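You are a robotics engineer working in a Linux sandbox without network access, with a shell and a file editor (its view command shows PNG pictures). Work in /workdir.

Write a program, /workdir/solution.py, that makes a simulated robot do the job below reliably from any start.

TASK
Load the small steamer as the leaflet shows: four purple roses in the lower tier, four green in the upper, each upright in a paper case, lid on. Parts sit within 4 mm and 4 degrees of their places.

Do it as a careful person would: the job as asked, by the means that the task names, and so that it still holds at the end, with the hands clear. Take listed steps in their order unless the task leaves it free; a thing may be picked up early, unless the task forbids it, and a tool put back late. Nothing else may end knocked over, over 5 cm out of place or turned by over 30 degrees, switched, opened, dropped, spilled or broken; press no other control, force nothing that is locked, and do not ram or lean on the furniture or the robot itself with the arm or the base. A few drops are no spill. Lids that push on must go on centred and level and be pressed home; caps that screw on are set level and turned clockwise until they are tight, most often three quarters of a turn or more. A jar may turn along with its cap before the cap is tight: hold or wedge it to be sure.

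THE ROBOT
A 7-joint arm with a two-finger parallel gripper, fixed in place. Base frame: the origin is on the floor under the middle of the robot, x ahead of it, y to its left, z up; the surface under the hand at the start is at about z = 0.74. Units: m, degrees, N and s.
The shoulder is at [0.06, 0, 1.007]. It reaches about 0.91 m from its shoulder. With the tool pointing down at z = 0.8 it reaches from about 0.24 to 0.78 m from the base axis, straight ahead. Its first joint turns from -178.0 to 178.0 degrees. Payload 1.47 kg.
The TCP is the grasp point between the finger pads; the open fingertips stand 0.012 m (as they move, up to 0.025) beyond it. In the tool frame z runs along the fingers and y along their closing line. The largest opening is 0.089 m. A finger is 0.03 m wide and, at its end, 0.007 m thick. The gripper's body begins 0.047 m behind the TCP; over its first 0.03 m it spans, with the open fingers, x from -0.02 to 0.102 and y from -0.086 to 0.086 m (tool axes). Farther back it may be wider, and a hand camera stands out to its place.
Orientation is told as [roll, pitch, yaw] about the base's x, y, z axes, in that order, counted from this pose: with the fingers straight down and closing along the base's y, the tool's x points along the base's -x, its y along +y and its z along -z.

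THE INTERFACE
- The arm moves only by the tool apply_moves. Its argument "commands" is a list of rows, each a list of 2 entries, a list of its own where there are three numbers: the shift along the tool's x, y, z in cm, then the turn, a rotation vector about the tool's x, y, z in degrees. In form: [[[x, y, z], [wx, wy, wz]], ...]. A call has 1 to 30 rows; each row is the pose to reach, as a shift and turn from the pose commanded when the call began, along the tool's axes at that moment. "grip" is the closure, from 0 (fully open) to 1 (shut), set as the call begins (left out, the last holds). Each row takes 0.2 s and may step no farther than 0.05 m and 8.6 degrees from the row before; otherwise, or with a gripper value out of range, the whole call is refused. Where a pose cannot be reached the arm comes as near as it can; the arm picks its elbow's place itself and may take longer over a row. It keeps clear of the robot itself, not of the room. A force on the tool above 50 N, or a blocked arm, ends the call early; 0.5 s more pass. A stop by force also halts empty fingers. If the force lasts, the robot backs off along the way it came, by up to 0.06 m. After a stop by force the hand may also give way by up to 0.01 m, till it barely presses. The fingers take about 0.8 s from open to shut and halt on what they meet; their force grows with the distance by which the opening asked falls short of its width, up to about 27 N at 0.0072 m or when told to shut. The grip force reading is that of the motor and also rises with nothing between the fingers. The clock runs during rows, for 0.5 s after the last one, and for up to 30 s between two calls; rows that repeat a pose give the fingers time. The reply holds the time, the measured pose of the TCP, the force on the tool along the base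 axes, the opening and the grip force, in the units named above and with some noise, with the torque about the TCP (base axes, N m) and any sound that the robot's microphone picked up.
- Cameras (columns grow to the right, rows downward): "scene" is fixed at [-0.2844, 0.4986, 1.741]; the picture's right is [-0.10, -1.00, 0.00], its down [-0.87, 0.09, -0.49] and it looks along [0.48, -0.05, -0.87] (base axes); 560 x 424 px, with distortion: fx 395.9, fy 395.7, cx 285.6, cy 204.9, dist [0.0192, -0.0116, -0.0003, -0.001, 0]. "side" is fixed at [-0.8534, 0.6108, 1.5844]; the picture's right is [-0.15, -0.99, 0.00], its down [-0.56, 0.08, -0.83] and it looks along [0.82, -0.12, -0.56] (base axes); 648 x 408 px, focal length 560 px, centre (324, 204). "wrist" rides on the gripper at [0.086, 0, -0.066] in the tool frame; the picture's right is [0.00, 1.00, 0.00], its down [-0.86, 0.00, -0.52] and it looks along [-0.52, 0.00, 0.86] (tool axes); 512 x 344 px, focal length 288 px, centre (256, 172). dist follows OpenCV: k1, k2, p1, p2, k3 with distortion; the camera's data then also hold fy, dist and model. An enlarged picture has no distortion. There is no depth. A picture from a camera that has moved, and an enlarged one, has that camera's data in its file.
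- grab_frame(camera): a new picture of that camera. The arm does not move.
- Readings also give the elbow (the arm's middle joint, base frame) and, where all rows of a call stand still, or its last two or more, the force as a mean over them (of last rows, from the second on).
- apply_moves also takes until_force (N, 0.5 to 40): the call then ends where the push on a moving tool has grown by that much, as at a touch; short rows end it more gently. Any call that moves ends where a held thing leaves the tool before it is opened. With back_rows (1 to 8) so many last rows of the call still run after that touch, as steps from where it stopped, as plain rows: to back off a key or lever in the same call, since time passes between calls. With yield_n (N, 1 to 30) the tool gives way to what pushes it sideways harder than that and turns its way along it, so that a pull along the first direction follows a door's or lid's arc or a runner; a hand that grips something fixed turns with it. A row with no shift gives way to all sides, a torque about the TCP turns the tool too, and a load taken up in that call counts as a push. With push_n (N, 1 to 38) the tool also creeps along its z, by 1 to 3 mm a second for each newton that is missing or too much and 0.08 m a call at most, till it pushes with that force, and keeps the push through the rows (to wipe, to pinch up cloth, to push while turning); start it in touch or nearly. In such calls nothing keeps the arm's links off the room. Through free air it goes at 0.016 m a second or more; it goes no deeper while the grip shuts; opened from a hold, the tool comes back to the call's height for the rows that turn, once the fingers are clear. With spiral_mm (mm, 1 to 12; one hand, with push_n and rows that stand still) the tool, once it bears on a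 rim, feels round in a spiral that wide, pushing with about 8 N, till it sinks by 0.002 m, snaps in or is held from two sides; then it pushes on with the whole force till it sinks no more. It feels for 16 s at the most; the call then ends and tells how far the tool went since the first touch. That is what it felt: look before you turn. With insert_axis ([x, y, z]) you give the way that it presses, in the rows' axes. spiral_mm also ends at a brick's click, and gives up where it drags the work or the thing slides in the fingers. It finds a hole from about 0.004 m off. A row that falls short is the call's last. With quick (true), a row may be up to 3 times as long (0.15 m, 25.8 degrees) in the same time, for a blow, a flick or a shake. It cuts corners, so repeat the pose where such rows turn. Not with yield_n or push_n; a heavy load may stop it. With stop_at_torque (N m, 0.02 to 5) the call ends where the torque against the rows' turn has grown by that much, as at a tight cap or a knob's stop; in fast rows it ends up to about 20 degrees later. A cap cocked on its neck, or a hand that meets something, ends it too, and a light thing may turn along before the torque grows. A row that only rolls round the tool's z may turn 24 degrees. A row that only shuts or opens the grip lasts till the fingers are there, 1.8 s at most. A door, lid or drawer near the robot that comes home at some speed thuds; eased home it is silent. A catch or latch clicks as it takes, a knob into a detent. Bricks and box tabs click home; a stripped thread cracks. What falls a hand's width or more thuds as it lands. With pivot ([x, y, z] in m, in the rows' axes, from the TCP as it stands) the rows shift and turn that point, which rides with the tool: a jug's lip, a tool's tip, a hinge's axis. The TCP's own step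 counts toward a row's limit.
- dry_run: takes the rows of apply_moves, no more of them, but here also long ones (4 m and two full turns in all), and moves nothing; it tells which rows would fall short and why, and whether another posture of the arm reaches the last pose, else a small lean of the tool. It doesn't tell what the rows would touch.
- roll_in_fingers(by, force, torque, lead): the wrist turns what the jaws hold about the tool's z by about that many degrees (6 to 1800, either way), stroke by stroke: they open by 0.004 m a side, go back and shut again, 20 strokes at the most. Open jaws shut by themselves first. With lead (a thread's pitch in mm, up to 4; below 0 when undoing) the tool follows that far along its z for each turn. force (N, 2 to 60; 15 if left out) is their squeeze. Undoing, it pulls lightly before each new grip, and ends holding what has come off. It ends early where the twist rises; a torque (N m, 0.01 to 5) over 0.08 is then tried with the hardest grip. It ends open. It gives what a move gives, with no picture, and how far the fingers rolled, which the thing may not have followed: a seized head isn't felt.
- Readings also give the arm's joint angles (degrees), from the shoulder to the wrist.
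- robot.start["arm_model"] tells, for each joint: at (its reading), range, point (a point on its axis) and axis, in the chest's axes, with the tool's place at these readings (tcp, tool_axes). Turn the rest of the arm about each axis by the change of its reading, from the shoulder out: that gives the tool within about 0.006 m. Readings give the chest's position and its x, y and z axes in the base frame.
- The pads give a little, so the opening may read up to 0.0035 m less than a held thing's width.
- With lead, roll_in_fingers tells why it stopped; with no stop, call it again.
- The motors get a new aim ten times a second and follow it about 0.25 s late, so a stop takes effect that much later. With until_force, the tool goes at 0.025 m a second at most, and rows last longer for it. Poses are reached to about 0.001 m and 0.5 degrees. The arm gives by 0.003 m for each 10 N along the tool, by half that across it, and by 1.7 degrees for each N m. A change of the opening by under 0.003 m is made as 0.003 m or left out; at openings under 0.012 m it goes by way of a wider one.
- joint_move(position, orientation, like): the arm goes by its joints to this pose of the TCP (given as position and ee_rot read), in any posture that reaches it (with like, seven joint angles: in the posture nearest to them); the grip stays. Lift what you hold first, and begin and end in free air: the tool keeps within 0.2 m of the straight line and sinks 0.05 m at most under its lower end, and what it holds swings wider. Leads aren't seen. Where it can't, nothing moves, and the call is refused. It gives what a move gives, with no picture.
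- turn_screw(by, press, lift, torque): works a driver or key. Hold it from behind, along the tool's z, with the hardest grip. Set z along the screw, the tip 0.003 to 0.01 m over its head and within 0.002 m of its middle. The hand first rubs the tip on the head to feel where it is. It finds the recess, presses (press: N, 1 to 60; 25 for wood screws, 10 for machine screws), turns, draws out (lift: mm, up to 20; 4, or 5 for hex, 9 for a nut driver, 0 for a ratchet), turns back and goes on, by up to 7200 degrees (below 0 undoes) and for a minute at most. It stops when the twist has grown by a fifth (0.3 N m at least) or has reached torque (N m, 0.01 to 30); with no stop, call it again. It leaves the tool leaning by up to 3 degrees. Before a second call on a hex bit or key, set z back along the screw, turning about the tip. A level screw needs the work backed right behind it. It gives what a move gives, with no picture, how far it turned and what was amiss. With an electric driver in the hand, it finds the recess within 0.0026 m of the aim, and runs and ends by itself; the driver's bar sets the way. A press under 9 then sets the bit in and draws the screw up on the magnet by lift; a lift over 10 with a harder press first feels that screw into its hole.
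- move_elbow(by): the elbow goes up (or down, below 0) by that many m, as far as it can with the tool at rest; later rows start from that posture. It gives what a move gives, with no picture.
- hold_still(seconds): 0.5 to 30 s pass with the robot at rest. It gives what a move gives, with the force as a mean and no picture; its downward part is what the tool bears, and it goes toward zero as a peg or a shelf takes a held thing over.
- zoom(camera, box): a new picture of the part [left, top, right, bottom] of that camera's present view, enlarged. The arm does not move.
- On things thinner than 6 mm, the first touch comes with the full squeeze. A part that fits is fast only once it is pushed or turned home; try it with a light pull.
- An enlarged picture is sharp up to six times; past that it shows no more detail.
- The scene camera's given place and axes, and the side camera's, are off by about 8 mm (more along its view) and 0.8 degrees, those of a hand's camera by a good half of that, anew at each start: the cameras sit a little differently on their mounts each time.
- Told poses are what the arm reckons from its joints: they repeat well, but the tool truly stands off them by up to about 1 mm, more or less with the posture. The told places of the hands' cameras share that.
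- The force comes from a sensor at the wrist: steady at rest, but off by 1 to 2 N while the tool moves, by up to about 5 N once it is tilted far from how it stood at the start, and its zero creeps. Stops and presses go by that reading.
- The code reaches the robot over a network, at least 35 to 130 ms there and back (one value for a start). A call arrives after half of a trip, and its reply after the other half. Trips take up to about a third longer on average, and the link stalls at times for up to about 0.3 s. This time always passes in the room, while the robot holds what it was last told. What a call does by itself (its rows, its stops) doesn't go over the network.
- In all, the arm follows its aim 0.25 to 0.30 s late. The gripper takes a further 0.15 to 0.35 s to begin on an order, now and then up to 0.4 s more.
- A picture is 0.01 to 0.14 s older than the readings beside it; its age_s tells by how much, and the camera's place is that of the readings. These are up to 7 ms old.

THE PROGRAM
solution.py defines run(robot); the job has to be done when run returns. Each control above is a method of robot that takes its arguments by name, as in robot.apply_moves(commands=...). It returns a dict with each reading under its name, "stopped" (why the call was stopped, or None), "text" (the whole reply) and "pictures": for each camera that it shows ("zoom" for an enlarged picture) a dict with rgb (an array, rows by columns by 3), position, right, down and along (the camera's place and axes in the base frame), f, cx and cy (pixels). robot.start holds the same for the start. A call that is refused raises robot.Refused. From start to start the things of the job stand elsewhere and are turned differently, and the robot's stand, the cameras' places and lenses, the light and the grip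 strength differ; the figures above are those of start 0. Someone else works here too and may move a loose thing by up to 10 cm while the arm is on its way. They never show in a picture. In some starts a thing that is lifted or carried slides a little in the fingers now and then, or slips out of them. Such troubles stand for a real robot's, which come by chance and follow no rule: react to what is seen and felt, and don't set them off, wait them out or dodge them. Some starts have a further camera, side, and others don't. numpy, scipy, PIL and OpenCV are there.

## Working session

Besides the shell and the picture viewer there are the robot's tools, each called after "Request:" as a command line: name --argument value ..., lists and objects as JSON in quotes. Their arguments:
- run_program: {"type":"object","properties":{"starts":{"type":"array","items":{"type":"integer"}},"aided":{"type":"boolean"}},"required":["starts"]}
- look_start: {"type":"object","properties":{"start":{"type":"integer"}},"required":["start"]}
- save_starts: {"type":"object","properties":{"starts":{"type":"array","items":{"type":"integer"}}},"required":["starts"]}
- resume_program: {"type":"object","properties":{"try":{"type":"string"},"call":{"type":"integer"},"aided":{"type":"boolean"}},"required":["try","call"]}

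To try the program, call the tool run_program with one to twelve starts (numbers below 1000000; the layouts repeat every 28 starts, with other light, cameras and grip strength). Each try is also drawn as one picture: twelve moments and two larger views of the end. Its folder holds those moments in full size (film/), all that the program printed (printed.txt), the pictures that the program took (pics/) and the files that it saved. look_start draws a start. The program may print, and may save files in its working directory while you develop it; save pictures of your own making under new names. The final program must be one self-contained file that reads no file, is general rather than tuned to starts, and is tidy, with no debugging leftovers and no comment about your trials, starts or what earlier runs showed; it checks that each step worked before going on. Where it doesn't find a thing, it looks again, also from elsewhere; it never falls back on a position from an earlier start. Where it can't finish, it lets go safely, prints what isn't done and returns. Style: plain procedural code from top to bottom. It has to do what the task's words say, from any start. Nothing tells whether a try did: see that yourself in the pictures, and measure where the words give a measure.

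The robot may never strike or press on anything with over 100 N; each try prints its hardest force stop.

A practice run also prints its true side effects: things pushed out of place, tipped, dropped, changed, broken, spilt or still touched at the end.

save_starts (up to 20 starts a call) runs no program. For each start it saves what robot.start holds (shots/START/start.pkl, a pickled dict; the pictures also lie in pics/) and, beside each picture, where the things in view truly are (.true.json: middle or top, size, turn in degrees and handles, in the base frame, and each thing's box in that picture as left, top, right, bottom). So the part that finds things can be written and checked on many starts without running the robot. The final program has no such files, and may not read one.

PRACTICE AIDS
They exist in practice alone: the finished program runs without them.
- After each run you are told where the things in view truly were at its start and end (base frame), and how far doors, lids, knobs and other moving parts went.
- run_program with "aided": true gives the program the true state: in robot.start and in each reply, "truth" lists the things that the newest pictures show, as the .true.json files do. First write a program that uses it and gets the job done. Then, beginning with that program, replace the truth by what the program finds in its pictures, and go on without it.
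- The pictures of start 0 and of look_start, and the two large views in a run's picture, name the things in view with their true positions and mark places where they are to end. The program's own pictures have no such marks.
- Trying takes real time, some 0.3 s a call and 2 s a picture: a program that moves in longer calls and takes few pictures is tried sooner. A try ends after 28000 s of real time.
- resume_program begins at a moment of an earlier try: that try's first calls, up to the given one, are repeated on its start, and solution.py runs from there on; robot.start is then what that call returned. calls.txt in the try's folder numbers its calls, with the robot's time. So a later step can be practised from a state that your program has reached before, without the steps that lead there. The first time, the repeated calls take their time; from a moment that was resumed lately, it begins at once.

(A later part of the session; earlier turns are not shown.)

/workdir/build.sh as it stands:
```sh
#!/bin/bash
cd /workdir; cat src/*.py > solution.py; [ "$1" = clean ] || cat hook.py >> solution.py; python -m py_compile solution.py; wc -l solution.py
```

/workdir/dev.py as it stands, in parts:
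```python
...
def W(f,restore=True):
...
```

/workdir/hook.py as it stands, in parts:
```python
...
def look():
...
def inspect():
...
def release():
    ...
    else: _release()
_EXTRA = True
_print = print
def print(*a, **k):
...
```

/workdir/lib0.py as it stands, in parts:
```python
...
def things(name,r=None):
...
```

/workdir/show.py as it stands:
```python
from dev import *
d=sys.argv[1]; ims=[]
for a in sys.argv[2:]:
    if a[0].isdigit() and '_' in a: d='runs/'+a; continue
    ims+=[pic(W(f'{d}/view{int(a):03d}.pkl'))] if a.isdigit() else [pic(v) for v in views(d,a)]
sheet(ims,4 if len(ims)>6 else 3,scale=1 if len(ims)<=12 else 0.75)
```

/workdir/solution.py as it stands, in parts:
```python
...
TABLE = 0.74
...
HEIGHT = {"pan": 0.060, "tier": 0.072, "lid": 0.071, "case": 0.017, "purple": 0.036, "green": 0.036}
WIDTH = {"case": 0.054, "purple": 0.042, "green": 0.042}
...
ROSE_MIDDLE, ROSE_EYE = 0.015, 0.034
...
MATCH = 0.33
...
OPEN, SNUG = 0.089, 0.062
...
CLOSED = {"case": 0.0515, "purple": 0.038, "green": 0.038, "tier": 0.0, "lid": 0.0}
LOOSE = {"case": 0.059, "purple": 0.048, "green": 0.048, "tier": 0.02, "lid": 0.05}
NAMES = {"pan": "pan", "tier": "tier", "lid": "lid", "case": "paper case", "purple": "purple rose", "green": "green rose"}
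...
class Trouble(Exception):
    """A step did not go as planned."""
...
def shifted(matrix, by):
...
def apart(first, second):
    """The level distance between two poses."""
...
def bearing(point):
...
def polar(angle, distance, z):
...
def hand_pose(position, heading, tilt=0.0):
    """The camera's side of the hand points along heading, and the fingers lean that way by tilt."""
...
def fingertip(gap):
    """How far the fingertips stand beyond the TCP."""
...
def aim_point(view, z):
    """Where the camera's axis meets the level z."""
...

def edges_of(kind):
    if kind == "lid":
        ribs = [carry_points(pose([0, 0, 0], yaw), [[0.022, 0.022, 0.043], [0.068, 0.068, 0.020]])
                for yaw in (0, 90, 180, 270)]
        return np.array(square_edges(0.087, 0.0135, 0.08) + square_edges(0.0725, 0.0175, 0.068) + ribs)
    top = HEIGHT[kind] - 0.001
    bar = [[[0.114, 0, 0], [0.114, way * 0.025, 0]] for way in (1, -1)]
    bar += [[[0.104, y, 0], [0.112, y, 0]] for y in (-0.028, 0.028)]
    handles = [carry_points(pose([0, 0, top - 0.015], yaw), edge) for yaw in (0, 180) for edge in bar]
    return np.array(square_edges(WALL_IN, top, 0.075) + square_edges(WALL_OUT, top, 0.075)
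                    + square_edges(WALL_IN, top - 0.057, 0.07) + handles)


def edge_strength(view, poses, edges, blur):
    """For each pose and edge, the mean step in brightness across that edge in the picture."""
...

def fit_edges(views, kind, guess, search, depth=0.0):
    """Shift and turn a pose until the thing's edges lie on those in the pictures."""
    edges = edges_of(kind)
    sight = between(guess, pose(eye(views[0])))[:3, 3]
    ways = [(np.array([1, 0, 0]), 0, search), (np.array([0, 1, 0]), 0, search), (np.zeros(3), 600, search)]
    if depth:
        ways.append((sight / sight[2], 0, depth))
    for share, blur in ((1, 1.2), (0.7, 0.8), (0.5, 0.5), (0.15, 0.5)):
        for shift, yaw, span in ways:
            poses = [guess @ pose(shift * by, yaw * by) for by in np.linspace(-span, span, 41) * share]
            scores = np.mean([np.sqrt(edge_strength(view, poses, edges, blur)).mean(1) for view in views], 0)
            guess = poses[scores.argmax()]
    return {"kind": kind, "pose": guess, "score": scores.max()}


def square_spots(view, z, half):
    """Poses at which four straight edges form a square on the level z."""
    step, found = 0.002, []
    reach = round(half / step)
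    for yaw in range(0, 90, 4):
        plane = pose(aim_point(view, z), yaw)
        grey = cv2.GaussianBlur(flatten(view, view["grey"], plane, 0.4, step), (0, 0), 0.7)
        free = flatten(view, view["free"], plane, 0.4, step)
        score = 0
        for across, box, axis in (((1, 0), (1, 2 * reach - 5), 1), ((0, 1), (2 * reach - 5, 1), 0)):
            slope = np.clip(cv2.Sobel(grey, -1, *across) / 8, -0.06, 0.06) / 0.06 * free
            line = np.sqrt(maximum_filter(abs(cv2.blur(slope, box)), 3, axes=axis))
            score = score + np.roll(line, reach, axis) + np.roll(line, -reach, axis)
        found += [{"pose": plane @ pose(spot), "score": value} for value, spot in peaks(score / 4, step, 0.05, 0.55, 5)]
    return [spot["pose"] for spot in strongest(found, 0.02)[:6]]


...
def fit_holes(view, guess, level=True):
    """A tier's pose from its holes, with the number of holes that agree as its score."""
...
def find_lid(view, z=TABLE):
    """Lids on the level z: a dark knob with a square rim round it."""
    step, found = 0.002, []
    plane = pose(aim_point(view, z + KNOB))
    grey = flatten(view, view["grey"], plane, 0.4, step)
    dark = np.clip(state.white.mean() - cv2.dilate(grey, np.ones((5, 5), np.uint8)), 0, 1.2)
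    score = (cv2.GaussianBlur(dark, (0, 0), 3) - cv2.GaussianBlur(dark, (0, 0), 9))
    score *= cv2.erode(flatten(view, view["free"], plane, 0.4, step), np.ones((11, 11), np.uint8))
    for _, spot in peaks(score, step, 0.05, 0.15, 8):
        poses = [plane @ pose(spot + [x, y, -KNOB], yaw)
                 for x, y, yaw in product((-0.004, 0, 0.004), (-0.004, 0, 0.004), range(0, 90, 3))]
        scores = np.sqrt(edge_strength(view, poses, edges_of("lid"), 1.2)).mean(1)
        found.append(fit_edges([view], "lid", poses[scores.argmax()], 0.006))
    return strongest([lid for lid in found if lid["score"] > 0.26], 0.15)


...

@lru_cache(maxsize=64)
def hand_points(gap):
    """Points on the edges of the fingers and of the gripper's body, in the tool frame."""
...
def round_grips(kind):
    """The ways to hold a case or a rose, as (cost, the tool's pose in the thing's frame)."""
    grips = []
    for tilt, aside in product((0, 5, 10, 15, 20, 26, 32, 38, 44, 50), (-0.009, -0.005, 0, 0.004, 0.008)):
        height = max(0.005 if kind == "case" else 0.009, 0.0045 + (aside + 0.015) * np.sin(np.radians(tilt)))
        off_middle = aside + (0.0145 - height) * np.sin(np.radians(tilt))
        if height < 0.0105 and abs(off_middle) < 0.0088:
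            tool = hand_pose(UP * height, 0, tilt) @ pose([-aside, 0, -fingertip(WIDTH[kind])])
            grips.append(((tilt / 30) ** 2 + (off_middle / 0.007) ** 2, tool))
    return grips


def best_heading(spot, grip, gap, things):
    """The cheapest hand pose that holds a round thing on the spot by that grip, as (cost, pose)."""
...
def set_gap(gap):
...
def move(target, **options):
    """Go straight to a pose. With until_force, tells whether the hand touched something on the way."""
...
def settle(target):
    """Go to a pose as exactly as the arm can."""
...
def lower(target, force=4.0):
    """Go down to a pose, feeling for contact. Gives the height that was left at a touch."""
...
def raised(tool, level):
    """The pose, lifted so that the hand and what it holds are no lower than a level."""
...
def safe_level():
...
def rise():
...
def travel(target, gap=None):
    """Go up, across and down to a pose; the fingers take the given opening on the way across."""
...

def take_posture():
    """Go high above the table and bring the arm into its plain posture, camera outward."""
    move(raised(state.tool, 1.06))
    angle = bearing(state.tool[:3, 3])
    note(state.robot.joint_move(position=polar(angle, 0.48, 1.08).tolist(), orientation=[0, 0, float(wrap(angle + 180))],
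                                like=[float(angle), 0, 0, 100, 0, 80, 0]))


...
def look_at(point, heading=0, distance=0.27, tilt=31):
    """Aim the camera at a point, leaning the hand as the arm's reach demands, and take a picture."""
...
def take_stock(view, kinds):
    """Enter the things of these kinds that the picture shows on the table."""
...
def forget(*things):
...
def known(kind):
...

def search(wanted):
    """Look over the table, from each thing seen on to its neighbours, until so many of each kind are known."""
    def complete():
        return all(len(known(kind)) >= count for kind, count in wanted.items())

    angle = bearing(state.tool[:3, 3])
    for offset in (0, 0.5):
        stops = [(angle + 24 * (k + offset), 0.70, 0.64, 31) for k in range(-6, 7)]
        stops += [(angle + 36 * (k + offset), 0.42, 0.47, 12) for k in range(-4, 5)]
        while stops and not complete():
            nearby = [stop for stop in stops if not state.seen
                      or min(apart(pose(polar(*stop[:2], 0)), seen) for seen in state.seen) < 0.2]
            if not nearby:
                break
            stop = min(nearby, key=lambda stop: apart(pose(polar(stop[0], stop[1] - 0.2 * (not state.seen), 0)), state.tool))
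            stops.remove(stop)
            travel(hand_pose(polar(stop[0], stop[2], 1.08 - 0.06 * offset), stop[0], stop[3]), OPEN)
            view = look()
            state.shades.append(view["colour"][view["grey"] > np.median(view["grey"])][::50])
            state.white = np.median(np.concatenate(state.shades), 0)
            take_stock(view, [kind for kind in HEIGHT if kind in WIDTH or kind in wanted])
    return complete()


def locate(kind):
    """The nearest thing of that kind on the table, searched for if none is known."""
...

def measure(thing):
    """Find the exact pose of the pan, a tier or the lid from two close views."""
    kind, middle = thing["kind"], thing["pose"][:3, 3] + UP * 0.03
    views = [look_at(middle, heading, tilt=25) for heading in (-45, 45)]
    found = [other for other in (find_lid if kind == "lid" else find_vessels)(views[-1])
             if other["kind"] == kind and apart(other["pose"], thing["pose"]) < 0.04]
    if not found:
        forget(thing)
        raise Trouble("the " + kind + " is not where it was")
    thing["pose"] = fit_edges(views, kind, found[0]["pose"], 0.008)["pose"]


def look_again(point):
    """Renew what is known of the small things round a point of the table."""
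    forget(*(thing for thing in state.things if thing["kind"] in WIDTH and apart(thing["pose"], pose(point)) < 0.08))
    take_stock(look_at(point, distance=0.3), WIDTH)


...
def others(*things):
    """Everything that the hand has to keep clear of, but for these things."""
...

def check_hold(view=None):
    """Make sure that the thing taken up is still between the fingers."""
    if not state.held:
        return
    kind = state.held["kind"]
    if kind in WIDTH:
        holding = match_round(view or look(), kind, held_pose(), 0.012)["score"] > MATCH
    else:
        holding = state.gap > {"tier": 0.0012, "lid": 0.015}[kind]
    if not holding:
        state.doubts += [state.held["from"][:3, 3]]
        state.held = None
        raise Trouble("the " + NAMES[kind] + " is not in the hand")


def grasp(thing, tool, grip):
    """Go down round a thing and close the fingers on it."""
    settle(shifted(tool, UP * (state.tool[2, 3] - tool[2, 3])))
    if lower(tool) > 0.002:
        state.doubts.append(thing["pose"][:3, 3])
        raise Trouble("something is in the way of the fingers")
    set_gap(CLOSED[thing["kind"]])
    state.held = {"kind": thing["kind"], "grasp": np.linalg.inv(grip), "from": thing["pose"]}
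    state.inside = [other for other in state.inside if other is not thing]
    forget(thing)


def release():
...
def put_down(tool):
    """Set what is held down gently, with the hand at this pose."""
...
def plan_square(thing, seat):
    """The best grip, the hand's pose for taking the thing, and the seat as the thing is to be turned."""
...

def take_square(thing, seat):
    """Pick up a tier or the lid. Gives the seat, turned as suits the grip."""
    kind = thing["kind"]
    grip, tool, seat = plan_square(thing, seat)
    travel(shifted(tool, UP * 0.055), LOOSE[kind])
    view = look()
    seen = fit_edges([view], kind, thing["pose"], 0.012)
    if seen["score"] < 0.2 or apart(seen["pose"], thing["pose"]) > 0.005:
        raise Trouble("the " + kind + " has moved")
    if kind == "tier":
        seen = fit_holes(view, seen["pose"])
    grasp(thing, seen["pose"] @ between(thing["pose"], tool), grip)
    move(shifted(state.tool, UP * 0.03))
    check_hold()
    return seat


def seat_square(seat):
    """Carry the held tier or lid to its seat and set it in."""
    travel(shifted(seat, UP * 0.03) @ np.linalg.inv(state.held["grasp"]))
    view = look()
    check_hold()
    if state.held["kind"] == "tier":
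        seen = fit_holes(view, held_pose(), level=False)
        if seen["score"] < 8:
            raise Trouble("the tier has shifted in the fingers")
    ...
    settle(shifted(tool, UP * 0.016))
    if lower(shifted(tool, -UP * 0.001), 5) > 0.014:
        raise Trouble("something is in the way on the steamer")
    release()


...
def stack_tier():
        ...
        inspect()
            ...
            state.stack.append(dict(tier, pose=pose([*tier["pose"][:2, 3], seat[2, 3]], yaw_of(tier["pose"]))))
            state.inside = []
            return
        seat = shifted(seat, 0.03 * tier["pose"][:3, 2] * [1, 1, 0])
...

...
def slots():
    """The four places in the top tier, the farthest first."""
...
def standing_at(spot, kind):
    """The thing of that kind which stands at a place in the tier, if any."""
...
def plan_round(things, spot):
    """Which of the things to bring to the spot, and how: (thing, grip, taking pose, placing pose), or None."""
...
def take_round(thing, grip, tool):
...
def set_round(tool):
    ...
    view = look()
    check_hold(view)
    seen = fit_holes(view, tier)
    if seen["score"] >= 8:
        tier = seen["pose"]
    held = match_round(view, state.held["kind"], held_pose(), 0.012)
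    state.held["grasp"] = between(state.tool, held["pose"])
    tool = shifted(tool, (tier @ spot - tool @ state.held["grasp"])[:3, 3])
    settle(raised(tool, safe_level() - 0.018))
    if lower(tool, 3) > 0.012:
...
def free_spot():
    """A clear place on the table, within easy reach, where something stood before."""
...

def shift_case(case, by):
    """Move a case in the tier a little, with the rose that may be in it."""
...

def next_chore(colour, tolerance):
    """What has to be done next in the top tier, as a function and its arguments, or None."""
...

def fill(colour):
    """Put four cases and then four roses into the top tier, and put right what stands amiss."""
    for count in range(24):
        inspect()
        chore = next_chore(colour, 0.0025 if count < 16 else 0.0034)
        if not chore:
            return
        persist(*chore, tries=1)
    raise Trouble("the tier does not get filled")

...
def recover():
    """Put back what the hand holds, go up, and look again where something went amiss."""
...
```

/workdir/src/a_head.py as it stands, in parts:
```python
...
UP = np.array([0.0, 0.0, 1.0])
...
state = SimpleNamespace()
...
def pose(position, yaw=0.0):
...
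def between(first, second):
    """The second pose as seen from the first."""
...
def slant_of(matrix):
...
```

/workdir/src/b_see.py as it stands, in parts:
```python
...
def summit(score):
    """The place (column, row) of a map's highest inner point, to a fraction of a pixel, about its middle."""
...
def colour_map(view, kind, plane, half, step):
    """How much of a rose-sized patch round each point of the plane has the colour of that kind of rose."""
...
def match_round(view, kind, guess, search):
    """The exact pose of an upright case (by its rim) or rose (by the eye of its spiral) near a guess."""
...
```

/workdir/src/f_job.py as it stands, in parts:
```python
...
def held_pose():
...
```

```bash
cd /workdir && python show.py runs/022_start8 133 134 136 67 68 69; grep -n -A8 "VIEW 133" runs/022_start8/log.txt | cut -c1-260;  grep -n -A8 "VIEW 67" runs/022_start8/log.txt | cut -c1-260
```

```text
495:[867] VIEW 133 fill/bring/take_round
496-[868] fill/bring/take_round/grasp/settle/move 2 p [2. 0.] [628. 817.] err [-0.4 -0.   0.2] 0.1 gap 0.0543 0.1 F [-1.3, 0.3, 0.0] q [ 10  40 -10  85   8  55  -5]  
497-[870] fill/bring/take_round/grasp/lower/move 6 p [ 2. -1.] [629. 776.] err [0.  0.4 0.6] 0.6 gap 0.0543 0.0 F [-1.4, 0.4, 0.3] q [  9  44 -10  86   9  51  -5]  
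498-[872] fill/bring/take_round/grasp/lower/move 3 p [2. 0.] [629. 772.] err [ 0.3  0.2 -0.4] 0.2 gap 0.0543 0.0 F [-1.6, 0.1, 0.1] q [  9  45 -10  86   9  50  -5]  
499-[873] fill/bring/take_round/grasp/set_gap 1 p [ 2. -0.] [629. 773.] err [0.1 0.1 0.5] 0.0 gap 0.0381 8.1 F [-1.6, 0.2, 0.4] q [  9  44 -10  86   9  50  -5]  
500-[874] fill/bring/take_round/move 7 p [2. 0.] [629. 785.] err [ -0.5  -0.2 -17.5] 0.1 gap 0.0385 2.0 F [-1.6, 0.2, -0.1] q [ 10  43 -10  86   8  52  -5] stopped in row 3: the held thing left the tool; the commanded pose is now the measured one 
501-[874] VIEW 134 fill/bring/take_round/move/check_hold
502-[876] fill/bring/take_round/move 6 p [ 2. -0.] [629. 802.] err [ 0.4  0.1 -0.3] 0.1 gap 0.0381 0.9 F [-1.5, 0.2, -0.3] q [ 10  42 -10  85   8  54  -5]  
503-[876] VIEW 135 fill/bring/take_round/check_hold
232:[432] VIEW 67 fill/bring/take_round
233-[433] fill/bring/take_round/grasp/settle/move 2 p [14.  0.] [475. 818.] err [ 0.4  0.6 -0.1] 0.3 gap 0.0543 0.1 F [-1.2, 0.3, 0.1] q [ 33  15 -19 126   7  40  -5]  
234-[436] fill/bring/take_round/grasp/lower/move 6 p [14.  0.] [474. 776.] err [-0.4 -1.1  0.1] 0.2 gap 0.0543 0.0 F [-1.1, 0.3, 0.1] q [ 31  20 -17 128  10  33  -8]  
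235-[437] fill/bring/take_round/grasp/lower/move 3 p [14.  0.] [475. 773.] err [ 0.5 -0.1 -0.1] 0.2 gap 0.0543 0.0 F [-1.2, 0.4, 0.2] q [ 31  20 -17 128  11  33  -8]  
236-[439] fill/bring/take_round/grasp/set_gap 1 p [14.  0.] [475. 773.] err [0.2 0.  0.3] 0.5 gap 0.0381 1.5 F [-1.4, 0.2, 0.6] q [ 31  21 -17 127  11  34  -8]  
237-[441] fill/bring/take_round/move 7 p [14.  0.] [475. 803.] err [-0.3  0.3 -0.2] 0.0 gap 0.0381 2.1 F [-1.3, 0.3, -0.2] q [ 32  17 -18 127   8  38  -6]  
238-[441] VIEW 68 fill/bring/take_round/check_hold
239-[444] fill/bring/set_round/travel/rise/move 12 p [14.  0.] [474. 918.] err [-1.1 -0.6 -0.3] 0.0 gap 0.0381 2.0 F [-1.3, 0.3, -0.4] q [ 32   4 -19 120   2  56  -1]  
240-[449] fill/bring/set_round/travel/move 21 p [43. 48.] [680. 919.] err [0.8 0.8 0.1] 0.2 gap 0.0381 2.0 F [-1.4, 0.1, -0.4] q [ 43  48   0  55   0  77 -48]  
```

View /workdir/v/t.png

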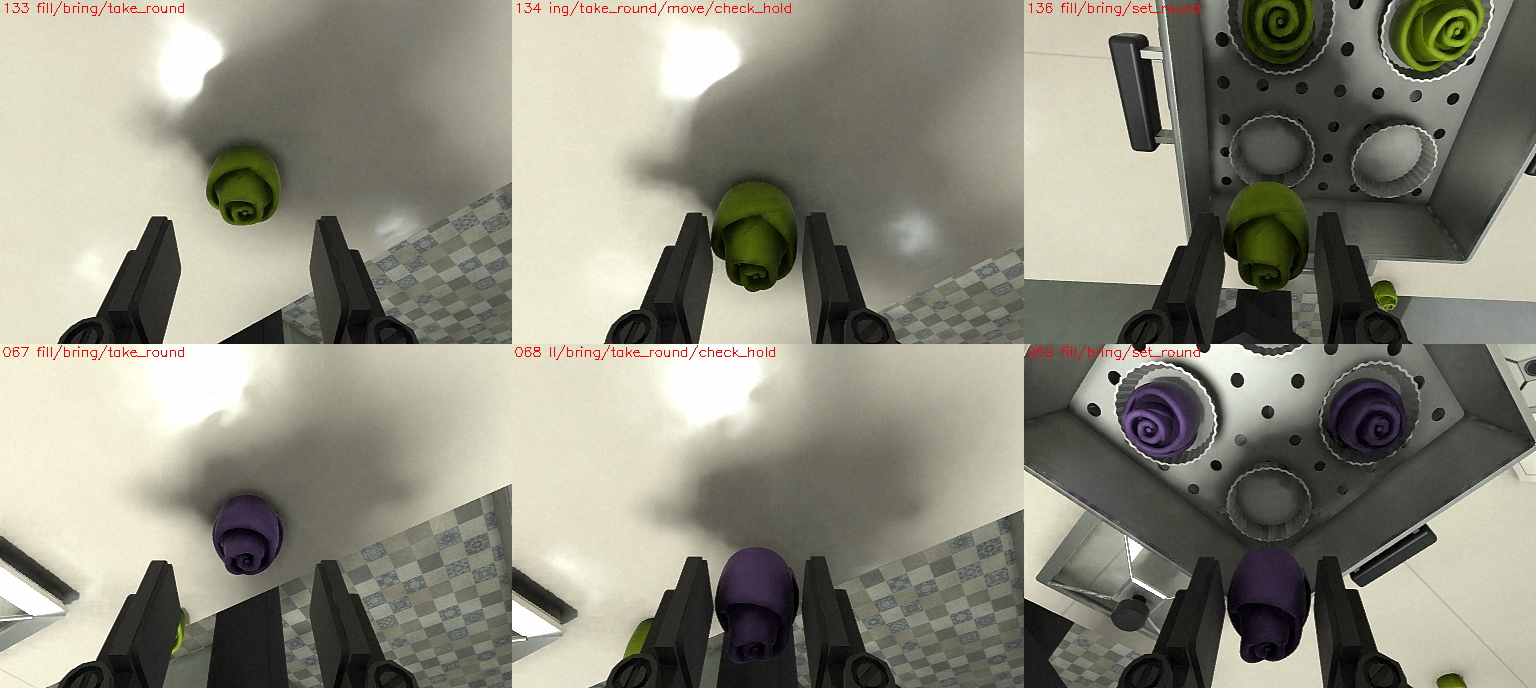

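```bash
cd /workdir && cat > t9.py <<'E'
from dev import *
for d in sys.argv[1:]:
    print(d)
    for f in sorted(glob.glob(d+'/view*.pkl')):
        c=pickle.load(open(f,'rb'))
        if not c['state']['held'] or c['state']['held']['kind'] not in ('purple','green') or 'release' in c['where']: continue
        v=W(f); state.tool=v['tool']; k=state.held['kind']; P=held_pose(); m=match_round(v,k,P,0.012)
        g=state.held['grasp']; out=[]
        for z in (0.015,0.018,0.021):
            o,s=summit(colour_map(v,k,P@pose(UP*z),0.016,0.0005)); out+=[f'{s:.2f}',(o*0.5).round(1)]
        print(f[-7:-4],c['where'][-10:].ljust(10),k.ljust(6),f"{m['score']:.2f}",'eye',(between(P,m['pose'])[:2,3]*1000).round(1),'tilt',round(slant_of(g)),*out)
E
python t9.py runs/022_start8 runs/022_start13 runs/021_start22 runs/021_start8 runs/020_start41 runs/020_start23 2>&1 | tail -60; grep -h -B1 -A3 "seat_square/lower" runs/022_start*/log.txt | cut -c1-250 | grep lower
```

```text
runs/022_start8
050 check_hold purple 0.59 eye [ 0.5 -0.7] tilt 20 0.81 [0.7 0.3] 0.78 [2.2 0.2] 0.75 [3.7 0. ]
051 /set_round purple 0.55 eye [ 0.  -0.4] tilt 20 0.81 [0.3 0.8] 0.78 [1.8 0.7] 0.75 [3.3 0.5]
056 check_hold purple 0.60 eye [ 0.9 -0.5] tilt 20 0.81 [0.5 0.4] 0.79 [2.  0.3] 0.76 [3.5 0.1]
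057 /set_round purple 0.59 eye [ 1.3 -0.4] tilt 20 0.79 [1.2 0.3] 0.77 [2.7 0.2] 0.74 [4.1 0. ]
062 check_hold purple 0.43 eye [ 1.8 -0.7] tilt 5 0.81 [ 2.3 -0.5] 0.79 [ 4.7 -0.7] 0.77 [ 7.  -0.8]
063 /set_round purple 0.47 eye [ 1.7 -0.8] tilt 5 0.84 [1.2 0.1] 0.81 [ 3.5 -0. ] 0.79 [ 5.8 -0.2]
068 check_hold purple 0.39 eye [11.7  0.5] tilt 0 0.82 [-2.4 -0.3] 0.80 [ 1.2 -0.5] 0.77 [ 4.3 -0.6]
069 /set_round purple 0.38 eye [-1.8  1.5] tilt 0 0.82 [-0.3 -0.2] 0.80 [ 3.1 -0.4] 0.77 [ 6.5 -0.5]
122 check_hold green  0.61 eye [ 0.  -0.7] tilt 20 0.81 [0.2 0.3] 0.78 [1.7 0.1] 0.75 [ 3.2 -0. ]
123 /set_round green  0.55 eye [-0.  -0.6] tilt 20 0.81 [0.  0.3] 0.79 [1.6 0.2] 0.76 [3.1 0.1]
128 check_hold green  0.46 eye [-0.9  0.9] tilt 20 0.77 [-0.5 -0.3] 0.75 [ 1.  -0.4] 0.72 [ 2.6 -0.5]
129 /set_round green  0.47 eye [-0.9 -0.8] tilt 20 0.76 [-0.7  0.1] 0.74 [ 0.8 -0.1] 0.72 [ 2.4 -0.2]
134 check_hold green  0.48 eye [10.4 -0.3] tilt 0 0.82 [ 7.1 -0.2] 0.79 [10.1 -0.3] 0.77 [13.  -0.5]
135 check_hold green  0.46 eye [10.6 -0.2] tilt 0 0.82 [ 7.6 -0.4] 0.79 [10.4 -0.5] 0.76 [13.3 -0.6]
136 /set_round green  0.48 eye [10.   0.1] tilt 0 0.80 [ 7.9 -0.3] 0.77 [10.6 -0.4] 0.75 [13.2 -0.5]
runs/022_start13
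071 check_hold purple 0.56 eye [0.6 0.7] tilt 10 0.82 [1.1 1. ] 0.80 [3. 1.] 0.78 [5. 1.]
072 /set_round purple 0.46 eye [1.2 0.6] tilt 10 0.82 [1.5 0.9] 0.80 [3.4 0.9] 0.78 [5.4 0.9]
083 check_hold purple 0.52 eye [0.  0.6] tilt 10 0.85 [-0.5  0.8] 0.83 [1.4 0.8] 0.81 [3.1 0.7]
084 /set_round purple 0.51 eye [-0.2  0.6] tilt 10 0.83 [0.4 0.9] 0.81 [2.3 0.9] 0.78 [4.2 0.9]
096 check_hold purple 0.55 eye [ 0.2 -0.8] tilt 5 0.81 [ 2. -0.] 0.79 [ 4.  -0.1] 0.76 [ 6.  -0.1]
097 /set_round purple 0.54 eye [-0.1 -0.9] tilt 5 0.82 [1.8 0.1] 0.80 [3.8 0.1] 0.78 [5.8 0. ]
102 check_hold purple 0.48 eye [ 0.8 -0.2] tilt 0 0.83 [ 3.3 -0. ] 0.81 [ 5.9 -0. ] 0.78 [ 8.5 -0. ]
103 /set_round purple 0.46 eye [ 0.7 -0.9] tilt 0 0.82 [ 4.9 -0.3] 0.80 [ 7.4 -0.3] 0.78 [10.  -0.3]
143 check_hold green  0.50 eye [ 1.  -0.9] tilt 10 0.76 [1.3 0.7] 0.74 [3.1 0.7] 0.72 [5.1 0.7]
144 /set_round green  0.53 eye [ 1. -1.] tilt 10 0.78 [1.1 0.3] 0.76 [3.1 0.3] 0.74 [5.1 0.3]
149 check_hold green  0.43 eye [0.1 0.7] tilt 10 0.77 [2.6 0.6] 0.75 [4.  0.6] 0.73 [5.6 0.6]
150 /set_round green  0.49 eye [-0.1  0.9] tilt 10 0.77 [1.9 1. ] 0.76 [3.3 1. ] 0.74 [4.9 0.9]
159 check_hold green  0.50 eye [0.3 0.7] tilt 5 0.81 [1.5 0.9] 0.79 [3.7 0.9] 0.77 [5.8 0.9]
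160 /set_round green  0.50 eye [0.9 0.1] tilt 5 0.79 [3.5 0.6] 0.77 [5.2 0.6] 0.75 [7.  0.6]
165 check_hold green  0.41 eye [ 1.7 -0.5] tilt 0 0.80 [6.4 1. ] 0.77 [8.8 1. ] 0.75 [11.4  1. ]
166 /set_round green  0.49 eye [ 2.1 -0.9] tilt 0 0.79 [6.  0.1] 0.77 [8.4 0.1] 0.75 [11.1  0.1]
runs/021_start22
037 take_round purple 0.54 eye [0.5 0.7] tilt 20 0.82 [ 1.4 -0.1] 0.79 [ 2.7 -0.1] 0.77 [ 4. -0.]
038 check_hold purple 0.54 eye [0.6 0.9] tilt 20 0.82 [ 1.5 -0.1] 0.80 [ 2.8 -0. ] 0.77 [4.1 0. ]
039 /set_round purple 0.53 eye [2.5 1.4] tilt 20 0.80 [1.8 0.3] 0.77 [3.  0.3] 0.75 [4.3 0.4]
042 take_round purple 0.61 eye [2.2 0.9] tilt 15 0.81 [2.7 1.3] 0.79 [4.3 1.3] 0.76 [5.9 1.3]
043 check_hold purple 0.61 eye [2.1 1.1] tilt 15 0.81 [2.8 1.5] 0.79 [4.4 1.5] 0.76 [6.  1.5]
044 /set_round purple 0.56 eye [2.8 0.9] tilt 15 0.80 [3.  1.1] 0.77 [4.6 1.1] 0.75 [6.2 1.1]
045 check_hold purple 0.54 eye [2.6 1.4] tilt 15 0.79 [3.1 1.3] 0.76 [4.7 1.3] 0.74 [6.3 1.3]
048 take_round purple 0.63 eye [2.5 1.5] tilt 10 0.83 [1.8 0.5] 0.81 [3.7 0.5] 0.78 [5.6 0.6]
049 check_hold purple 0.60 eye [2.6 1.7] tilt 10 0.83 [2.2 0.8] 0.80 [4.1 0.8] 0.77 [6.  0.8]
050 /set_round purple 0.57 eye [3.3 1.4] tilt 10 0.83 [2.8 0.5] 0.81 [4.7 0.5] 0.78 [6.5 0.5]
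053 take_round purple 0.54 eye [1.  1.1] tilt 0 0.87 [0.6 0.3] 0.85 [3.5 0.4] 0.82 [6.4 0.5]
054 check_hold purple 0.53 eye [1.9 1.4] tilt 0 0.85 [2.3 0.4] 0.83 [5.2 0.5] 0.80 [8.1 0.6]
055 /set_round purple 0.51 eye [1.8 1.2] tilt 0 0.85 [2.5 0.8] 0.83 [5.2 0.8] 0.81 [8.1 0.9]
runs/021_start8
runs/020_start41
runs/020_start23
[212] stack_tier/seat_square/lower/move 5 p [43. 79.] [674. 858.] err [0.1 0.5 0.9] 0.3 gap 0.0032 21.7 F [-0.8, -1.0, -2.5] q [ 31  52  22  59 -16  73 -72] stopped in row 5: the force on the tool changed by as much as was asked; the commanded pose n
[706] stack_tier/seat_square/lower/move 5 p [47. 76.] [510. 919.] err [-0.2  0.6  0.5] 0.2 gap 0.0032 22.0 F [0.1, -0.4, -3.6] q [ 44  10   3 114   0  56 -75]  
[708] stack_tier/seat_square/lower/move 3 p [47. 76.] [510. 917.] err [0.2 0.5 1.6] 0.3 gap 0.0032 20.8 F [-0.1, 0.2, 0.2] q [ 44  10   3 114   0  56 -76]  
[131] stack_tier/seat_square/lower/move 5 p [46. 89.] [629. 858.] err [ 0.5 -0.1  0.5] 0.3 gap 0.0033 25.5 F [-1.3, 0.9, -2.6] q [ 20  40  31  85 -12  59 -84]  
[132] stack_tier/seat_square/lower/move 3 p [46. 89.] [628. 857.] err [-0.9 -0.3  2.5] 0.7 gap 0.0029 25.7 F [-0.9, 1.2, -1.4] q [ 20  40  31  86 -13  57 -83] stopped in row 3: the force on the tool changed by as much as was asked; the commanded pose
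[525] stack_tier/seat_square/lower/move 5 p [46. 89.] [630. 918.] err [ 0.4  0.7 -0.2] 0.2 gap 0.0029 25.9 F [-1.5, 0.4, -3.3] q [ 40  33   8  80  -4  66 -86]  
[527] stack_tier/seat_square/lower/move 3 p [46. 89.] [630. 917.] err [0.1 0.4 1.4] 0.4 gap 0.0029 25.2 F [-1.0, 0.7, 0.3] q [ 41  33   7  80  -5  66 -86]  
```

```bash
cd /workdir && python - <<'E'
def sub(f,a,b):
    s=open(f).read(); assert s.count(a)==1,(f,a,s.count(a)); open(f,'w').write(s.replace(a,b))
def fn(f,name,new):
    import re
    s=open(f).read(); m=re.search(r'^def '+name+r'\(.*?(?=^\n\n|\Z)',s,re.S|re.M); assert m,name
    open(f,'w').write(s[:m.start()]+new.strip('\n')+'\n'+s[m.end():])
open('ed.py','w').write('''import re
def sub(f,a,b):
    f='/workdir/src/'+f+'.py'; s=open(f).read(); assert s.count(a)==1,(f,a,s.count(a)); open(f,'w').write(s.replace(a,b))
def fn(f,name,new):
    f='/workdir/src/'+f+'.py'; s=open(f).read(); m=re.search(r'^def '+name+r'\\(.*?(?=^\\n\\n|\\Z)',s,re.S|re.M); assert m,name
    rest=s[m.end():]
    open(f,'w').write(s[:m.start()]+(new.strip('\\n')+'\\n'+rest if new.strip() else rest[2:]))
''')
E
python - <<'E'
import sys; sys.path.insert(0,'/workdir')
from ed import *
sub('c_sq','''def fit_edges(views''','''def edge_scores(views, kind, poses, blur=0.5):
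    return np.mean([np.sqrt(edge_strength(view, poses, edges_of(kind), blur)).mean(1) for view in views], 0)


def fit_edges(views''')
sub('c_sq','''    edges = edges_of(kind)
    sight''','''    sight''')
sub('c_sq','np.mean([np.sqrt(edge_strength(view, poses, edges, blur)).mean(1) for view in views], 0)','edge_scores(views, kind, poses, blur)')
sub('c_sq','''        scores = np.sqrt(edge_strength(view, poses, edges_of("lid"), 1.2)).mean(1)
        found.append(fit_edges([view], "lid", poses[scores.argmax()], 0.006))''','''        found.append(fit_edges([view], "lid", poses[edge_scores([view], "lid", poses, 1.2).argmax()], 0.006))''')
sub('c_sq','''def edges_of(kind):''','''@lru_cache
def edges_of(kind):''')
sub('c_sq','''def square_spots(''','''def prominence(views, kind, matrix):
    """How many times better a thing's edges fit at a pose than they do a little way off it."""
    poses = [matrix @ pose([x, y, 0]) for x, y in product((0, -0.024, 0.024), repeat=2)]
    scores = edge_scores(views, kind, poses)
    return scores[0] / max(scores[1:].mean(), 0.01)


def square_spots(''')
fn('e_move','search','''
def search(wanted):
    """Look over the table, from each thing seen on to its neighbours, until so many of each kind are known."""
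    def complete():
        return all(len(known(kind)) >= count for kind, count in wanted.items())

    for offset, (distance, tilt, spacing) in product((0, 0.5), ((0.53, 31, 20), (0.47, 12, 36), (0.64, 31, 24))):
        angles = bearing(state.tool[:3, 3]) + np.arange(-7 + offset, 8) * spacing
        stops = [hand_pose(polar(angle, distance, 1.08 - 0.06 * offset), angle, tilt) for angle in angles if abs(angle) < 170]
        while not complete():
            nearby = [k for k, stop in enumerate(stops) if min((apart(stop, seen) for seen in state.seen), default=0) < 0.25]
            if not nearby:
                break
            travel(stops.pop(min(nearby, key=lambda k: apart(stops[k], state.tool))), OPEN)
            view = look()
            state.shades.append(view["colour"][view["grey"] > np.median(view["grey"])][::50])
            state.white = np.median(np.concatenate(state.shades), 0)
            take_stock(view, [kind for kind in HEIGHT if kind in WIDTH or kind in wanted])
    return complete()
''')
fn('e_move','measure','''
def measure(thing):
    """Find the exact pose of the pan, a tier or the lid from two close views."""
    kind, middle = thing["kind"], thing["pose"][:3, 3] + UP * 0.03
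    views = [look_at(middle, heading, tilt=25) for heading in (-45, 45)]
    seen = fit_edges(views, kind, fit_edges(views, kind, thing["pose"], 0.012)["pose"], 0.006)
    print("measure", kind, round(seen["score"], 2), round(prominence(views, kind, seen["pose"]), 2), between(thing["pose"], seen["pose"])[:3, 3] * 1000)
    if prominence(views, kind, seen["pose"]) < 1.5:
        forget(thing)
        raise Trouble("the " + kind + " is not where it was")
    thing["pose"] = seen["pose"]
''')
fn('f_job','check_hold','''
def check_hold(view=None):
    """Make sure that the thing taken up is still between the fingers."""
    if not state.held:
        return
    kind = state.held["kind"]
    if kind == "case":
        holding = state.gap > 0.053 or match_round(view or look(), kind, held_pose(), 0.012)["score"] > MATCH
    elif kind in WIDTH:
        holding = colour_map(view or look(), kind, held_pose() @ pose(UP * ROSE_MIDDLE), 0.01, 0.001).max() > 0.6
    else:
        holding = state.gap > {"tier": 0.0012, "lid": 0.015}[kind]
    if not holding:
        state.doubts += [state.held["from"][:3, 3], held_pose()[:3, 3]]
        state.held = None
        raise Trouble("the " + NAMES[kind] + " is not in the hand")


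def check_seat_in_hand(view):
    """Make sure that the held case or rose sits as it was taken, and take in a small offset."""
    check_hold(view)
    seen = match_round(view, state.held["kind"], held_pose(), 0.012)
    print("hand", round(seen["score"], 2), between(held_pose(), seen["pose"])[:2, 3] * 1000, round(slant_of(state.held["grasp"])), file=_out)
    if seen["score"] < MATCH or apart(seen["pose"], held_pose()) > 0.003:
        raise Trouble("the " + NAMES[seen["kind"]] + " has slid in the fingers")
    return (seen["pose"] - held_pose())[:3, 3] * (1 if seen["kind"] == "case" else 0.5)
''')
sub('e_move','''    forget(*(thing for thing in state.things if thing["kind"] in WIDTH and apart(thing["pose"], pose(point)) < 0.08))
    take_stock(look_at(point, distance=0.3), WIDTH)''','''    forget(*(thing for thing in state.things if thing["kind"] in WIDTH and apart(thing["pose"], pose(point)) < 0.08))
    take_stock(look_at(np.append(point[:2], TABLE), distance=0.3), WIDTH)''')
fn('f_job','take_square','''
def take_square(thing, seat):
    """Pick up a tier or the lid. Gives the seat, turned as suits the grip."""
    kind = thing["kind"]
    grip, tool, seat = plan_square(thing, seat)
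    travel(shifted(tool, UP * 0.055), LOOSE[kind])
    view = look()
    seen = fit_holes(view, thing["pose"]) if kind == "tier" else fit_edges([view], kind, thing["pose"], 0.006)
    print("hover", kind, round(seen["score"], 2), round(prominence([view], kind, seen["pose"]), 2), between(thing["pose"], seen["pose"])[:3, 3] * 1000)
    if prominence([view], kind, seen["pose"]) < 1.15 or apart(seen["pose"], thing["pose"]) > 0.005:
        forget(thing)
        raise Trouble("the " + kind + " has moved")
    grasp(thing, seen["pose"] @ between(thing["pose"], tool), grip)
    move(shifted(state.tool, UP * 0.03))
    check_hold()
    return seat
''')
sub('f_job','''    if lower(shifted(tool, -UP * 0.001), 5) > 0.014:
''','''    left = lower(shifted(tool, -UP * 0.001), 5)
    print("left", round(left * 1000, 1))
    if left > 0.0075:
''')
sub('f_job','''    move(shifted(state.tool, UP * 0.03))
    check_hold()


def set_round''','''    move(shifted(state.tool, UP * 0.03))
    check_seat_in_hand(look())


def set_round''')
sub('f_job','''    check_hold(view)
    seen = fit_holes(view, tier)
    if seen["score"] >= 8:
        tier = seen["pose"]
    held = match_round(view, state.held["kind"], held_pose(), 0.012)
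    state.held["grasp"] = between(state.tool, held["pose"])
    tool = shifted(tool, (tier @ spot - tool @ state.held["grasp"])[:3, 3])
''','''    offset = check_seat_in_hand(view)
    seen = fit_holes(view, tier)
    if seen["score"] >= 8:
        tier = seen["pose"]
    tool = shifted(tool, (tier @ spot - tool @ state.held["grasp"])[:3, 3] - offset)
''')
fn('f_job','shift_case','''
def shift_case(case, rose, by):
    """Move a case in the tier a little, with the rose that may be in it."""
    state.corrections += 1
    around = others(case, rose)
    plans = [(*best_heading(case["pose"], grip, SNUG, around), cost, grip) for cost, grip in round_grips("case")]
    effort, tool, _, grip = min(plans, key=lambda plan: plan[0] + plan[2])
    if effort == np.inf:
        return drag_case(case, rose, by)
    travel(raised(tool, safe_level()), SNUG)
    seen = match_round(look(), "case", case["pose"], 0.005)
    if seen["score"] > MATCH:
        tool = shifted(tool, (seen["pose"] - case["pose"])[:3, 3])
    grasp(case, tool, grip)
    settle(shifted(tool, by + UP * 0.004))
    lower(shifted(tool, by), 3)
    release()


def drag_case(case, rose, by):
    """Slide a case that the fingers cannot get round: by its rose, or with the fingers inside it."""
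    gap, depth = (LOOSE[rose["kind"]], HEIGHT["case"] + 0.001) if rose else (0.012, 0.008)
    spot, plans = pose([*(rose or case)["pose"][:2, 3], case["pose"][2, 3] + depth]), []
    for tilt in range(0, 41, 8):
        grip = hand_pose([0, 0, 0.015 * np.sin(np.radians(tilt))], 0, tilt) @ pose([0.008 * (tilt > 10), 0, -fingertip(gap)])
        effort, tool = best_heading(spot, grip, gap, others(case, rose))
        plans.append((effort + (tilt / 15) ** 2, tool))
    effort, tool = min(plans, key=lambda plan: plan[0])
    if effort == np.inf:
        raise Trouble("there is no room to move a paper case in the tier")
    travel(raised(tool, safe_level()), gap)
    if lower(tool, 3) > 0.003:
        raise Trouble("something is in the way in the tier")
    if rose:
        set_gap(CLOSED[rose["kind"]])
        by = by + (case["pose"] - rose["pose"])[:3, 3] * [1, 1, 0]
    move(shifted(tool, by * (1 + (0.003 if rose else 0.005) / np.linalg.norm(by))))
    move(shifted(tool, by))
    set_gap(gap)
    rise()
''')
fn('f_job','next_chore','''
def do_next_chore(colour):
    """Do what has to be done next in the top tier. Tells whether there was anything."""
    cases, roses = ([standing_at(spot, kind) for spot in slots()] for kind in ("case", colour))
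    strays = [thing for thing in state.inside if not any(thing is placed for placed in cases + roses)]
    strays += [rose for case, rose in zip(cases, roses) if rose and not case]
    if strays:
        move_to_table(strays[:1])
        return True
    tolerance = 0.0025 if state.corrections < 6 else 0.0034
    for spot, case, rose in zip(slots(), cases, roses):
        if case:
            errors = np.array([(thing["pose"] - spot)[:3, 3] * [1, 1, 0] for thing in (case, rose) if thing])
            if np.linalg.norm(errors, axis=1).max() > tolerance and np.linalg.norm(errors.mean(0)) > tolerance / 2:
                shift_case(case, rose, -errors.mean(0))
                return True
    for spot, case in zip(slots(), cases):
        if not case:
            bring("case", spot)
            return True
    for spot, case, rose in zip(slots(), cases, roses):
        if not rose:
            bring(colour, shifted(spot, 0.5 * (case["pose"] - spot)[:3, 3]))
            return True
    return False
''')
fn('f_job','bring','''
def move_to_table(things):
    """Set one of these things on a clear place of the table."""
    plan = plan_round(things, free_spot())
    if not plan:
        forget(*things)
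        raise Trouble("there is no way to take the " + NAMES[things[0]["kind"]])
    take_round(*plan[:3])
    put_down(plan[3])


def bring(kind, spot):
    """Bring a case or a rose to a place in the tier, or else to where it can be taken by a grip that suits."""
    locate(kind)
    plan = plan_round(known(kind), spot)
    if plan:
        take_round(*plan[:3])
        set_round(plan[3])
    else:
        move_to_table(known(kind))
''')
fn('f_job','fill','''
def fill(colour):
    """Put four cases and then four roses into the top tier, and put right what stands amiss."""
    for _ in range(24):
        inspect()
        if not do_next_chore(colour):
            return
    raise Trouble("the tier does not get filled")
''')
sub('f_job','''            state.inside = []
            return''','''            state.inside, state.corrections = [], 0
            return''')
fn('f_job','persist','''
def persist(step, *arguments):
    """Carry out a step, starting it anew when something goes wrong. Tells whether it worked."""
    for _ in range(12):
        try:
            recover()
            step(*arguments)
            return True
        except Trouble as trouble:
            print("Setback:", trouble)
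    return False
''')
sub('f_job','''    take_posture()
    print("Not''','''    persist(take_posture)
    print("Not''')
sub('d_plan','''            grips.append(((tilt / 30) ** 2 + (off_middle / 0.007) ** 2, tool))''','''            grips.append(((tilt / 30) ** 2 + 0.5 * (tilt < 10) + (off_middle / 0.007) ** 2, tool))''')
E
sed -i 's/_EXTRA = True/_EXTRA = False/' hook.py
cat > short.py <<'E'

def fill(colour): pass
E
./build.sh; cat short.py >> solution.py; sed -n '/^def run/,/^# ----/p' solution.py | head -20
cat > t9.py <<'E'
from dev import *
import builtins
for d in sys.argv[1:]:
    print(d); prev=None
    for f in sorted(glob.glob(d+'/view*.pkl')):
        c=pickle.load(open(f,'rb'))
        if 'measure' in c['where']:
            v=W(f)
            if prev is None: prev=v; continue
            vs=[prev,v]; prev=None
            a=aim_point(v,TABLE+0.03); t=min([t for t in state.things if t['kind'] not in WIDTH],key=lambda t:apart(t['pose'],pose(a)))
            s=fit_edges(vs,t['kind'],fit_edges(vs,t['kind'],t['pose'],0.012)['pose'],0.006)
            rng=np.random.default_rng(0); bad=[]
            for i in range(10):
                ang=rng.uniform(0,6.3); r=rng.uniform(0.025,0.1); g=t['pose']@pose([r*np.cos(ang),r*np.sin(ang),0],rng.uniform(-20,20)*(i%2))
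                b=fit_edges(vs,t['kind'],fit_edges(vs,t['kind'],g,0.012)['pose'],0.006)
                if apart(b['pose'],s['pose'])>0.003: bad.append((b['score'],prominence(vs,t['kind'],b['pose'])))
            print(f[-7:-4],t['kind'],f"{s['score']:.2f} {prominence(vs,t['kind'],s['pose']):.2f}",(between(t['pose'],s['pose'])[:2,3]*1000).round(1),'wrong max',np.max(bad,0))
        if c['where'].endswith('take_square'):
            v=W(f); t=min([t for t in state.things if t['kind'] not in WIDTH],key=lambda t:apart(t['pose'],v['tool']))
            s=fit_holes(v,t['pose']); print(f[-7:-4],'hover',s['score'],round(prominence([v],'tier',s['pose']),2),'alias',np.array([prominence([v],'tier',s['pose']@pose([x*.024,y*.024,0])) for x,y in ((1,0),(-1,0),(0,1),(0,-1),(2,0),(-2,0),(1,1),(2,-1))]))
E
python t9.py runs/022_start13 runs/022_start3 runs/022_start8
```

```text
1273 solution.py
def run(robot):
    vars(state).update(robot=robot, mount=np.eye(4), held=None, things=[], stack=[], inside=[],
                       seen=[], shades=[], doubts=[])
    note(robot.start)
    take_posture()
    steps = [("measuring the camera", calibrate), ("finding the things", search, ALL_THINGS),
             ("the lower tier", stack_tier), ("the purple roses", fill, "purple"),
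             ("the upper tier", stack_tier), ("the green roses", fill, "green"), ("the lid", put_lid)]
    while steps and persist(*steps[0][1:]):
        steps.pop(0)
    persist(take_posture)
    print("Not done: " + ", ".join(step[0] for step in steps) if steps else "The steamer is loaded.")


# ---- development only
def run(robot):
    try: _run(robot)
    finally: print('end; real', round(_time.time() - _dev.t0), 'views', len(_log))

def fill(colour): pass
runs/022_start13
031 pan 0.46 2.39 [-2.4  1.2] wrong max [0.24 1.63]
033 tier 0.45 2.25 [-0.8 -0.3] wrong max [0.24 1.55]
034 hover 41 2.51 alias [1.65 1.47 0.81 1.01 1.77 1.73 0.53 0.71]
109 tier 0.43 2.13 [-0.4 -0.3] wrong max [0.19 1.37]
110 hover 34 2.09 alias [0.88 1.2  1.21 1.37 1.48 1.43 0.44 0.93]
172 lid 0.41 2.46 [ 0.4 -0.5] wrong max [0.25 1.77]
176 lid 0.40 2.46 [ 1.7 -0.7] wrong max [0.25 1.88]
180 lid 0.39 2.45 [ 1.6 -0.4] wrong max [0.25 1.8 ]
184 lid 0.39 2.36 [ 1.8 -0.8] wrong max [0.25 1.75]
188 lid 0.40 2.46 [ 1.2 -0.9] wrong max [0.25 1.75]
runs/022_start3
015 pan 0.41 2.18 [ 0.2 -0.6] wrong max [0.19 1.41]
017 tier 0.41 2.33 [ 0.3 -0.7] wrong max [0.17 1.54]
018 hover 36 2.08 alias [1.27 0.9  1.04 1.59 1.44 1.2  0.69 0.59]
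020 pan 0.41 2.17 [0.  0.1] wrong max [0.19 1.48]
022 tier 0.40 2.31 [-0.3  0. ] wrong max [0.25 1.64]
023 hover 35 1.95 alias [1.34 0.92 1.15 1.48 1.3  1.34 0.65 0.58]
025 pan 0.41 2.16 [-0.2 -0. ] wrong max [0.19 1.45]
027 tier 0.40 2.33 [ 0.3 -0. ] wrong max [0.17 1.43]
028 hover 35 2.12 alias [1.24 0.89 1.08 1.53 1.15 1.18 0.78 0.57]
030 pan 0.41 2.15 [ 0. -0.] wrong max [0.19 1.4 ]
032 tier 0.40 2.24 [-0.1 -0.2] wrong max [0.25 1.68]
033 hover 35 2.07 alias [1.26 0.92 1.1  1.51 1.32 1.16 0.71 0.57]
035 pan 0.41 2.18 [ 0.1 -0.1] wrong max [0.19 1.46]
037 tier 0.40 2.35 [-0.1  0.2] wrong max [0.17 1.44]
038 hover 38 2.28 alias [1.32 0.97 1.05 1.53 1.38 1.35 0.57 0.6 ]
runs/022_start8
018 pan 0.46 2.17 [0.3 0.6] wrong max [0.2  1.44]
020 tier 0.41 2.14 [-0.7 -0.7] wrong max [0.26 1.58]
021 hover 41 2.68 alias [1.13 1.49 1.09 1.26 1.46 1.42 0.43 0.73]
079 tier 0.43 2.17 [-0.2 -0. ] wrong max [0.19 1.54]
080 hover 39 2.16 alias [0.99 1.42 1.2  1.4  1.47 1.4  0.41 0.5 ]
```

```bash
cd /workdir && cat > t9.py <<'E'
from dev import *
def P(vs,k,m):
    out=[]
    for d in (0.024,0.006):
        s=edge_scores(vs,k,[m@pose([x,y,0]) for x,y in product((0,-d,d),repeat=2)])
        out+=[s[0]/s[1:].max(), s[0]/s[1:].mean(), 10*(s[0]-s[1:].mean())]
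    return np.array(out)
for d in sys.argv[1:]:
    print(d); prev=None
    for f in sorted(glob.glob(d+'/view*.pkl'))[:(22 if 'rt3' in d else 177)]:
        c=pickle.load(open(f,'rb'))
        if 'measure' in c['where']:
            v=W(f)
            if prev is None: prev=v; continue
            vs=[prev,v]; prev=None
            a=aim_point(v,TABLE+0.03); t=min([t for t in state.things if t['kind'] not in WIDTH],key=lambda t:apart(t['pose'],pose(a)))
            s=fit_edges(vs,t['kind'],fit_edges(vs,t['kind'],t['pose'],0.012)['pose'],0.006)
            rng=np.random.default_rng(0); bad=[]
            for i in range(16):
                ang=rng.uniform(0,6.3); r=rng.uniform(0.025,0.1); g=t['pose']@pose([r*np.cos(ang),r*np.sin(ang),0],rng.uniform(-20,20)*(i%2))
                b=fit_edges(vs,t['kind'],fit_edges(vs,t['kind'],g,0.012)['pose'],0.006)
                if apart(b['pose'],s['pose'])>0.003: bad.append(P(vs,t['kind'],b['pose']))
            print(f[-7:-4],t['kind'],P(vs,t['kind'],s['pose']),'wrong max',np.max(bad,0))
        if c['where'].endswith('take_square'):
            v=W(f); t=min([t for t in state.things if t['kind'] not in WIDTH],key=lambda t:apart(t['pose'],v['tool']))
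            s=fit_holes(v,t['pose']); print(f[-7:-4],'hover',P([v],'tier',s['pose']),'alias',np.max([P([v],'tier',s['pose']@pose([x*.024,y*.024,0])) for x,y in ((1,0),(-1,0),(0,1),(0,-1),(2,0),(-2,0),(1,1),(2,-1))],0))
E
python t9.py runs/022_start13 runs/022_start3 runs/022_start8
```

```text
runs/022_start13
031 pan [1.65 2.39 2.68 1.65 2.41 2.69] wrong max [1.26 1.63 0.92 1.21 1.74 1.  ]
033 tier [1.71 2.25 2.52 1.66 2.38 2.63] wrong max [1.38 1.55 0.84 1.21 1.82 0.99]
034 hover [1.26 2.51 1.38 1.23 2.05 1.18] alias [0.92 1.77 0.78 1.05 1.93 0.75]
109 tier [1.62 2.13 2.28 1.51 2.31 2.43] wrong max [1.13 1.45 0.73 1.19 1.75 1.01]
110 hover [1.38 2.09 0.98 1.13 1.48 0.61] alias [1.04 1.48 0.4  1.13 1.34 0.34]
172 lid [1.89 2.46 2.4  1.78 2.25 2.25] wrong max [1.37 1.77 1.1  1.36 1.67 1.01]
176 lid [1.9  2.46 2.36 1.77 2.19 2.16] wrong max [1.32 1.88 1.18 1.41 1.66 1.  ]
runs/022_start3
015 pan [1.62 2.18 2.23 1.71 2.55 2.5 ] wrong max [1.22 1.45 0.54 1.22 1.71 0.72]
017 tier [1.75 2.33 2.32 1.65 2.36 2.34] wrong max [1.29 1.54 0.48 1.31 1.6  0.65]
018 hover [1.24 2.08 0.83 1.17 1.61 0.6 ] alias [0.86 1.59 0.48 1.17 1.59 0.48]
020 pan [1.6  2.17 2.21 1.68 2.53 2.47] wrong max [1.29 1.48 0.6  1.25 1.65 0.73]
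runs/022_start8
018 pan [1.61 2.17 2.49 1.59 2.33 2.64] wrong max [1.09 1.47 0.59 1.19 1.61 0.73]
020 tier [1.61 2.14 2.19 1.52 2.24 2.27] wrong max [1.19 1.58 0.96 1.22 1.63 1.01]
021 hover [1.58 2.68 1.35 1.38 1.85 0.99] alias [0.9  1.49 0.44 0.93 1.47 0.36]
079 tier [1.67 2.17 2.33 1.61 2.33 2.46] wrong max [1.17 1.54 0.62 1.24 1.6  0.76]
080 hover [1.34 2.16 0.99 1.16 1.52 0.63] alias [0.83 1.47 0.41 0.97 1.38 0.31]
```

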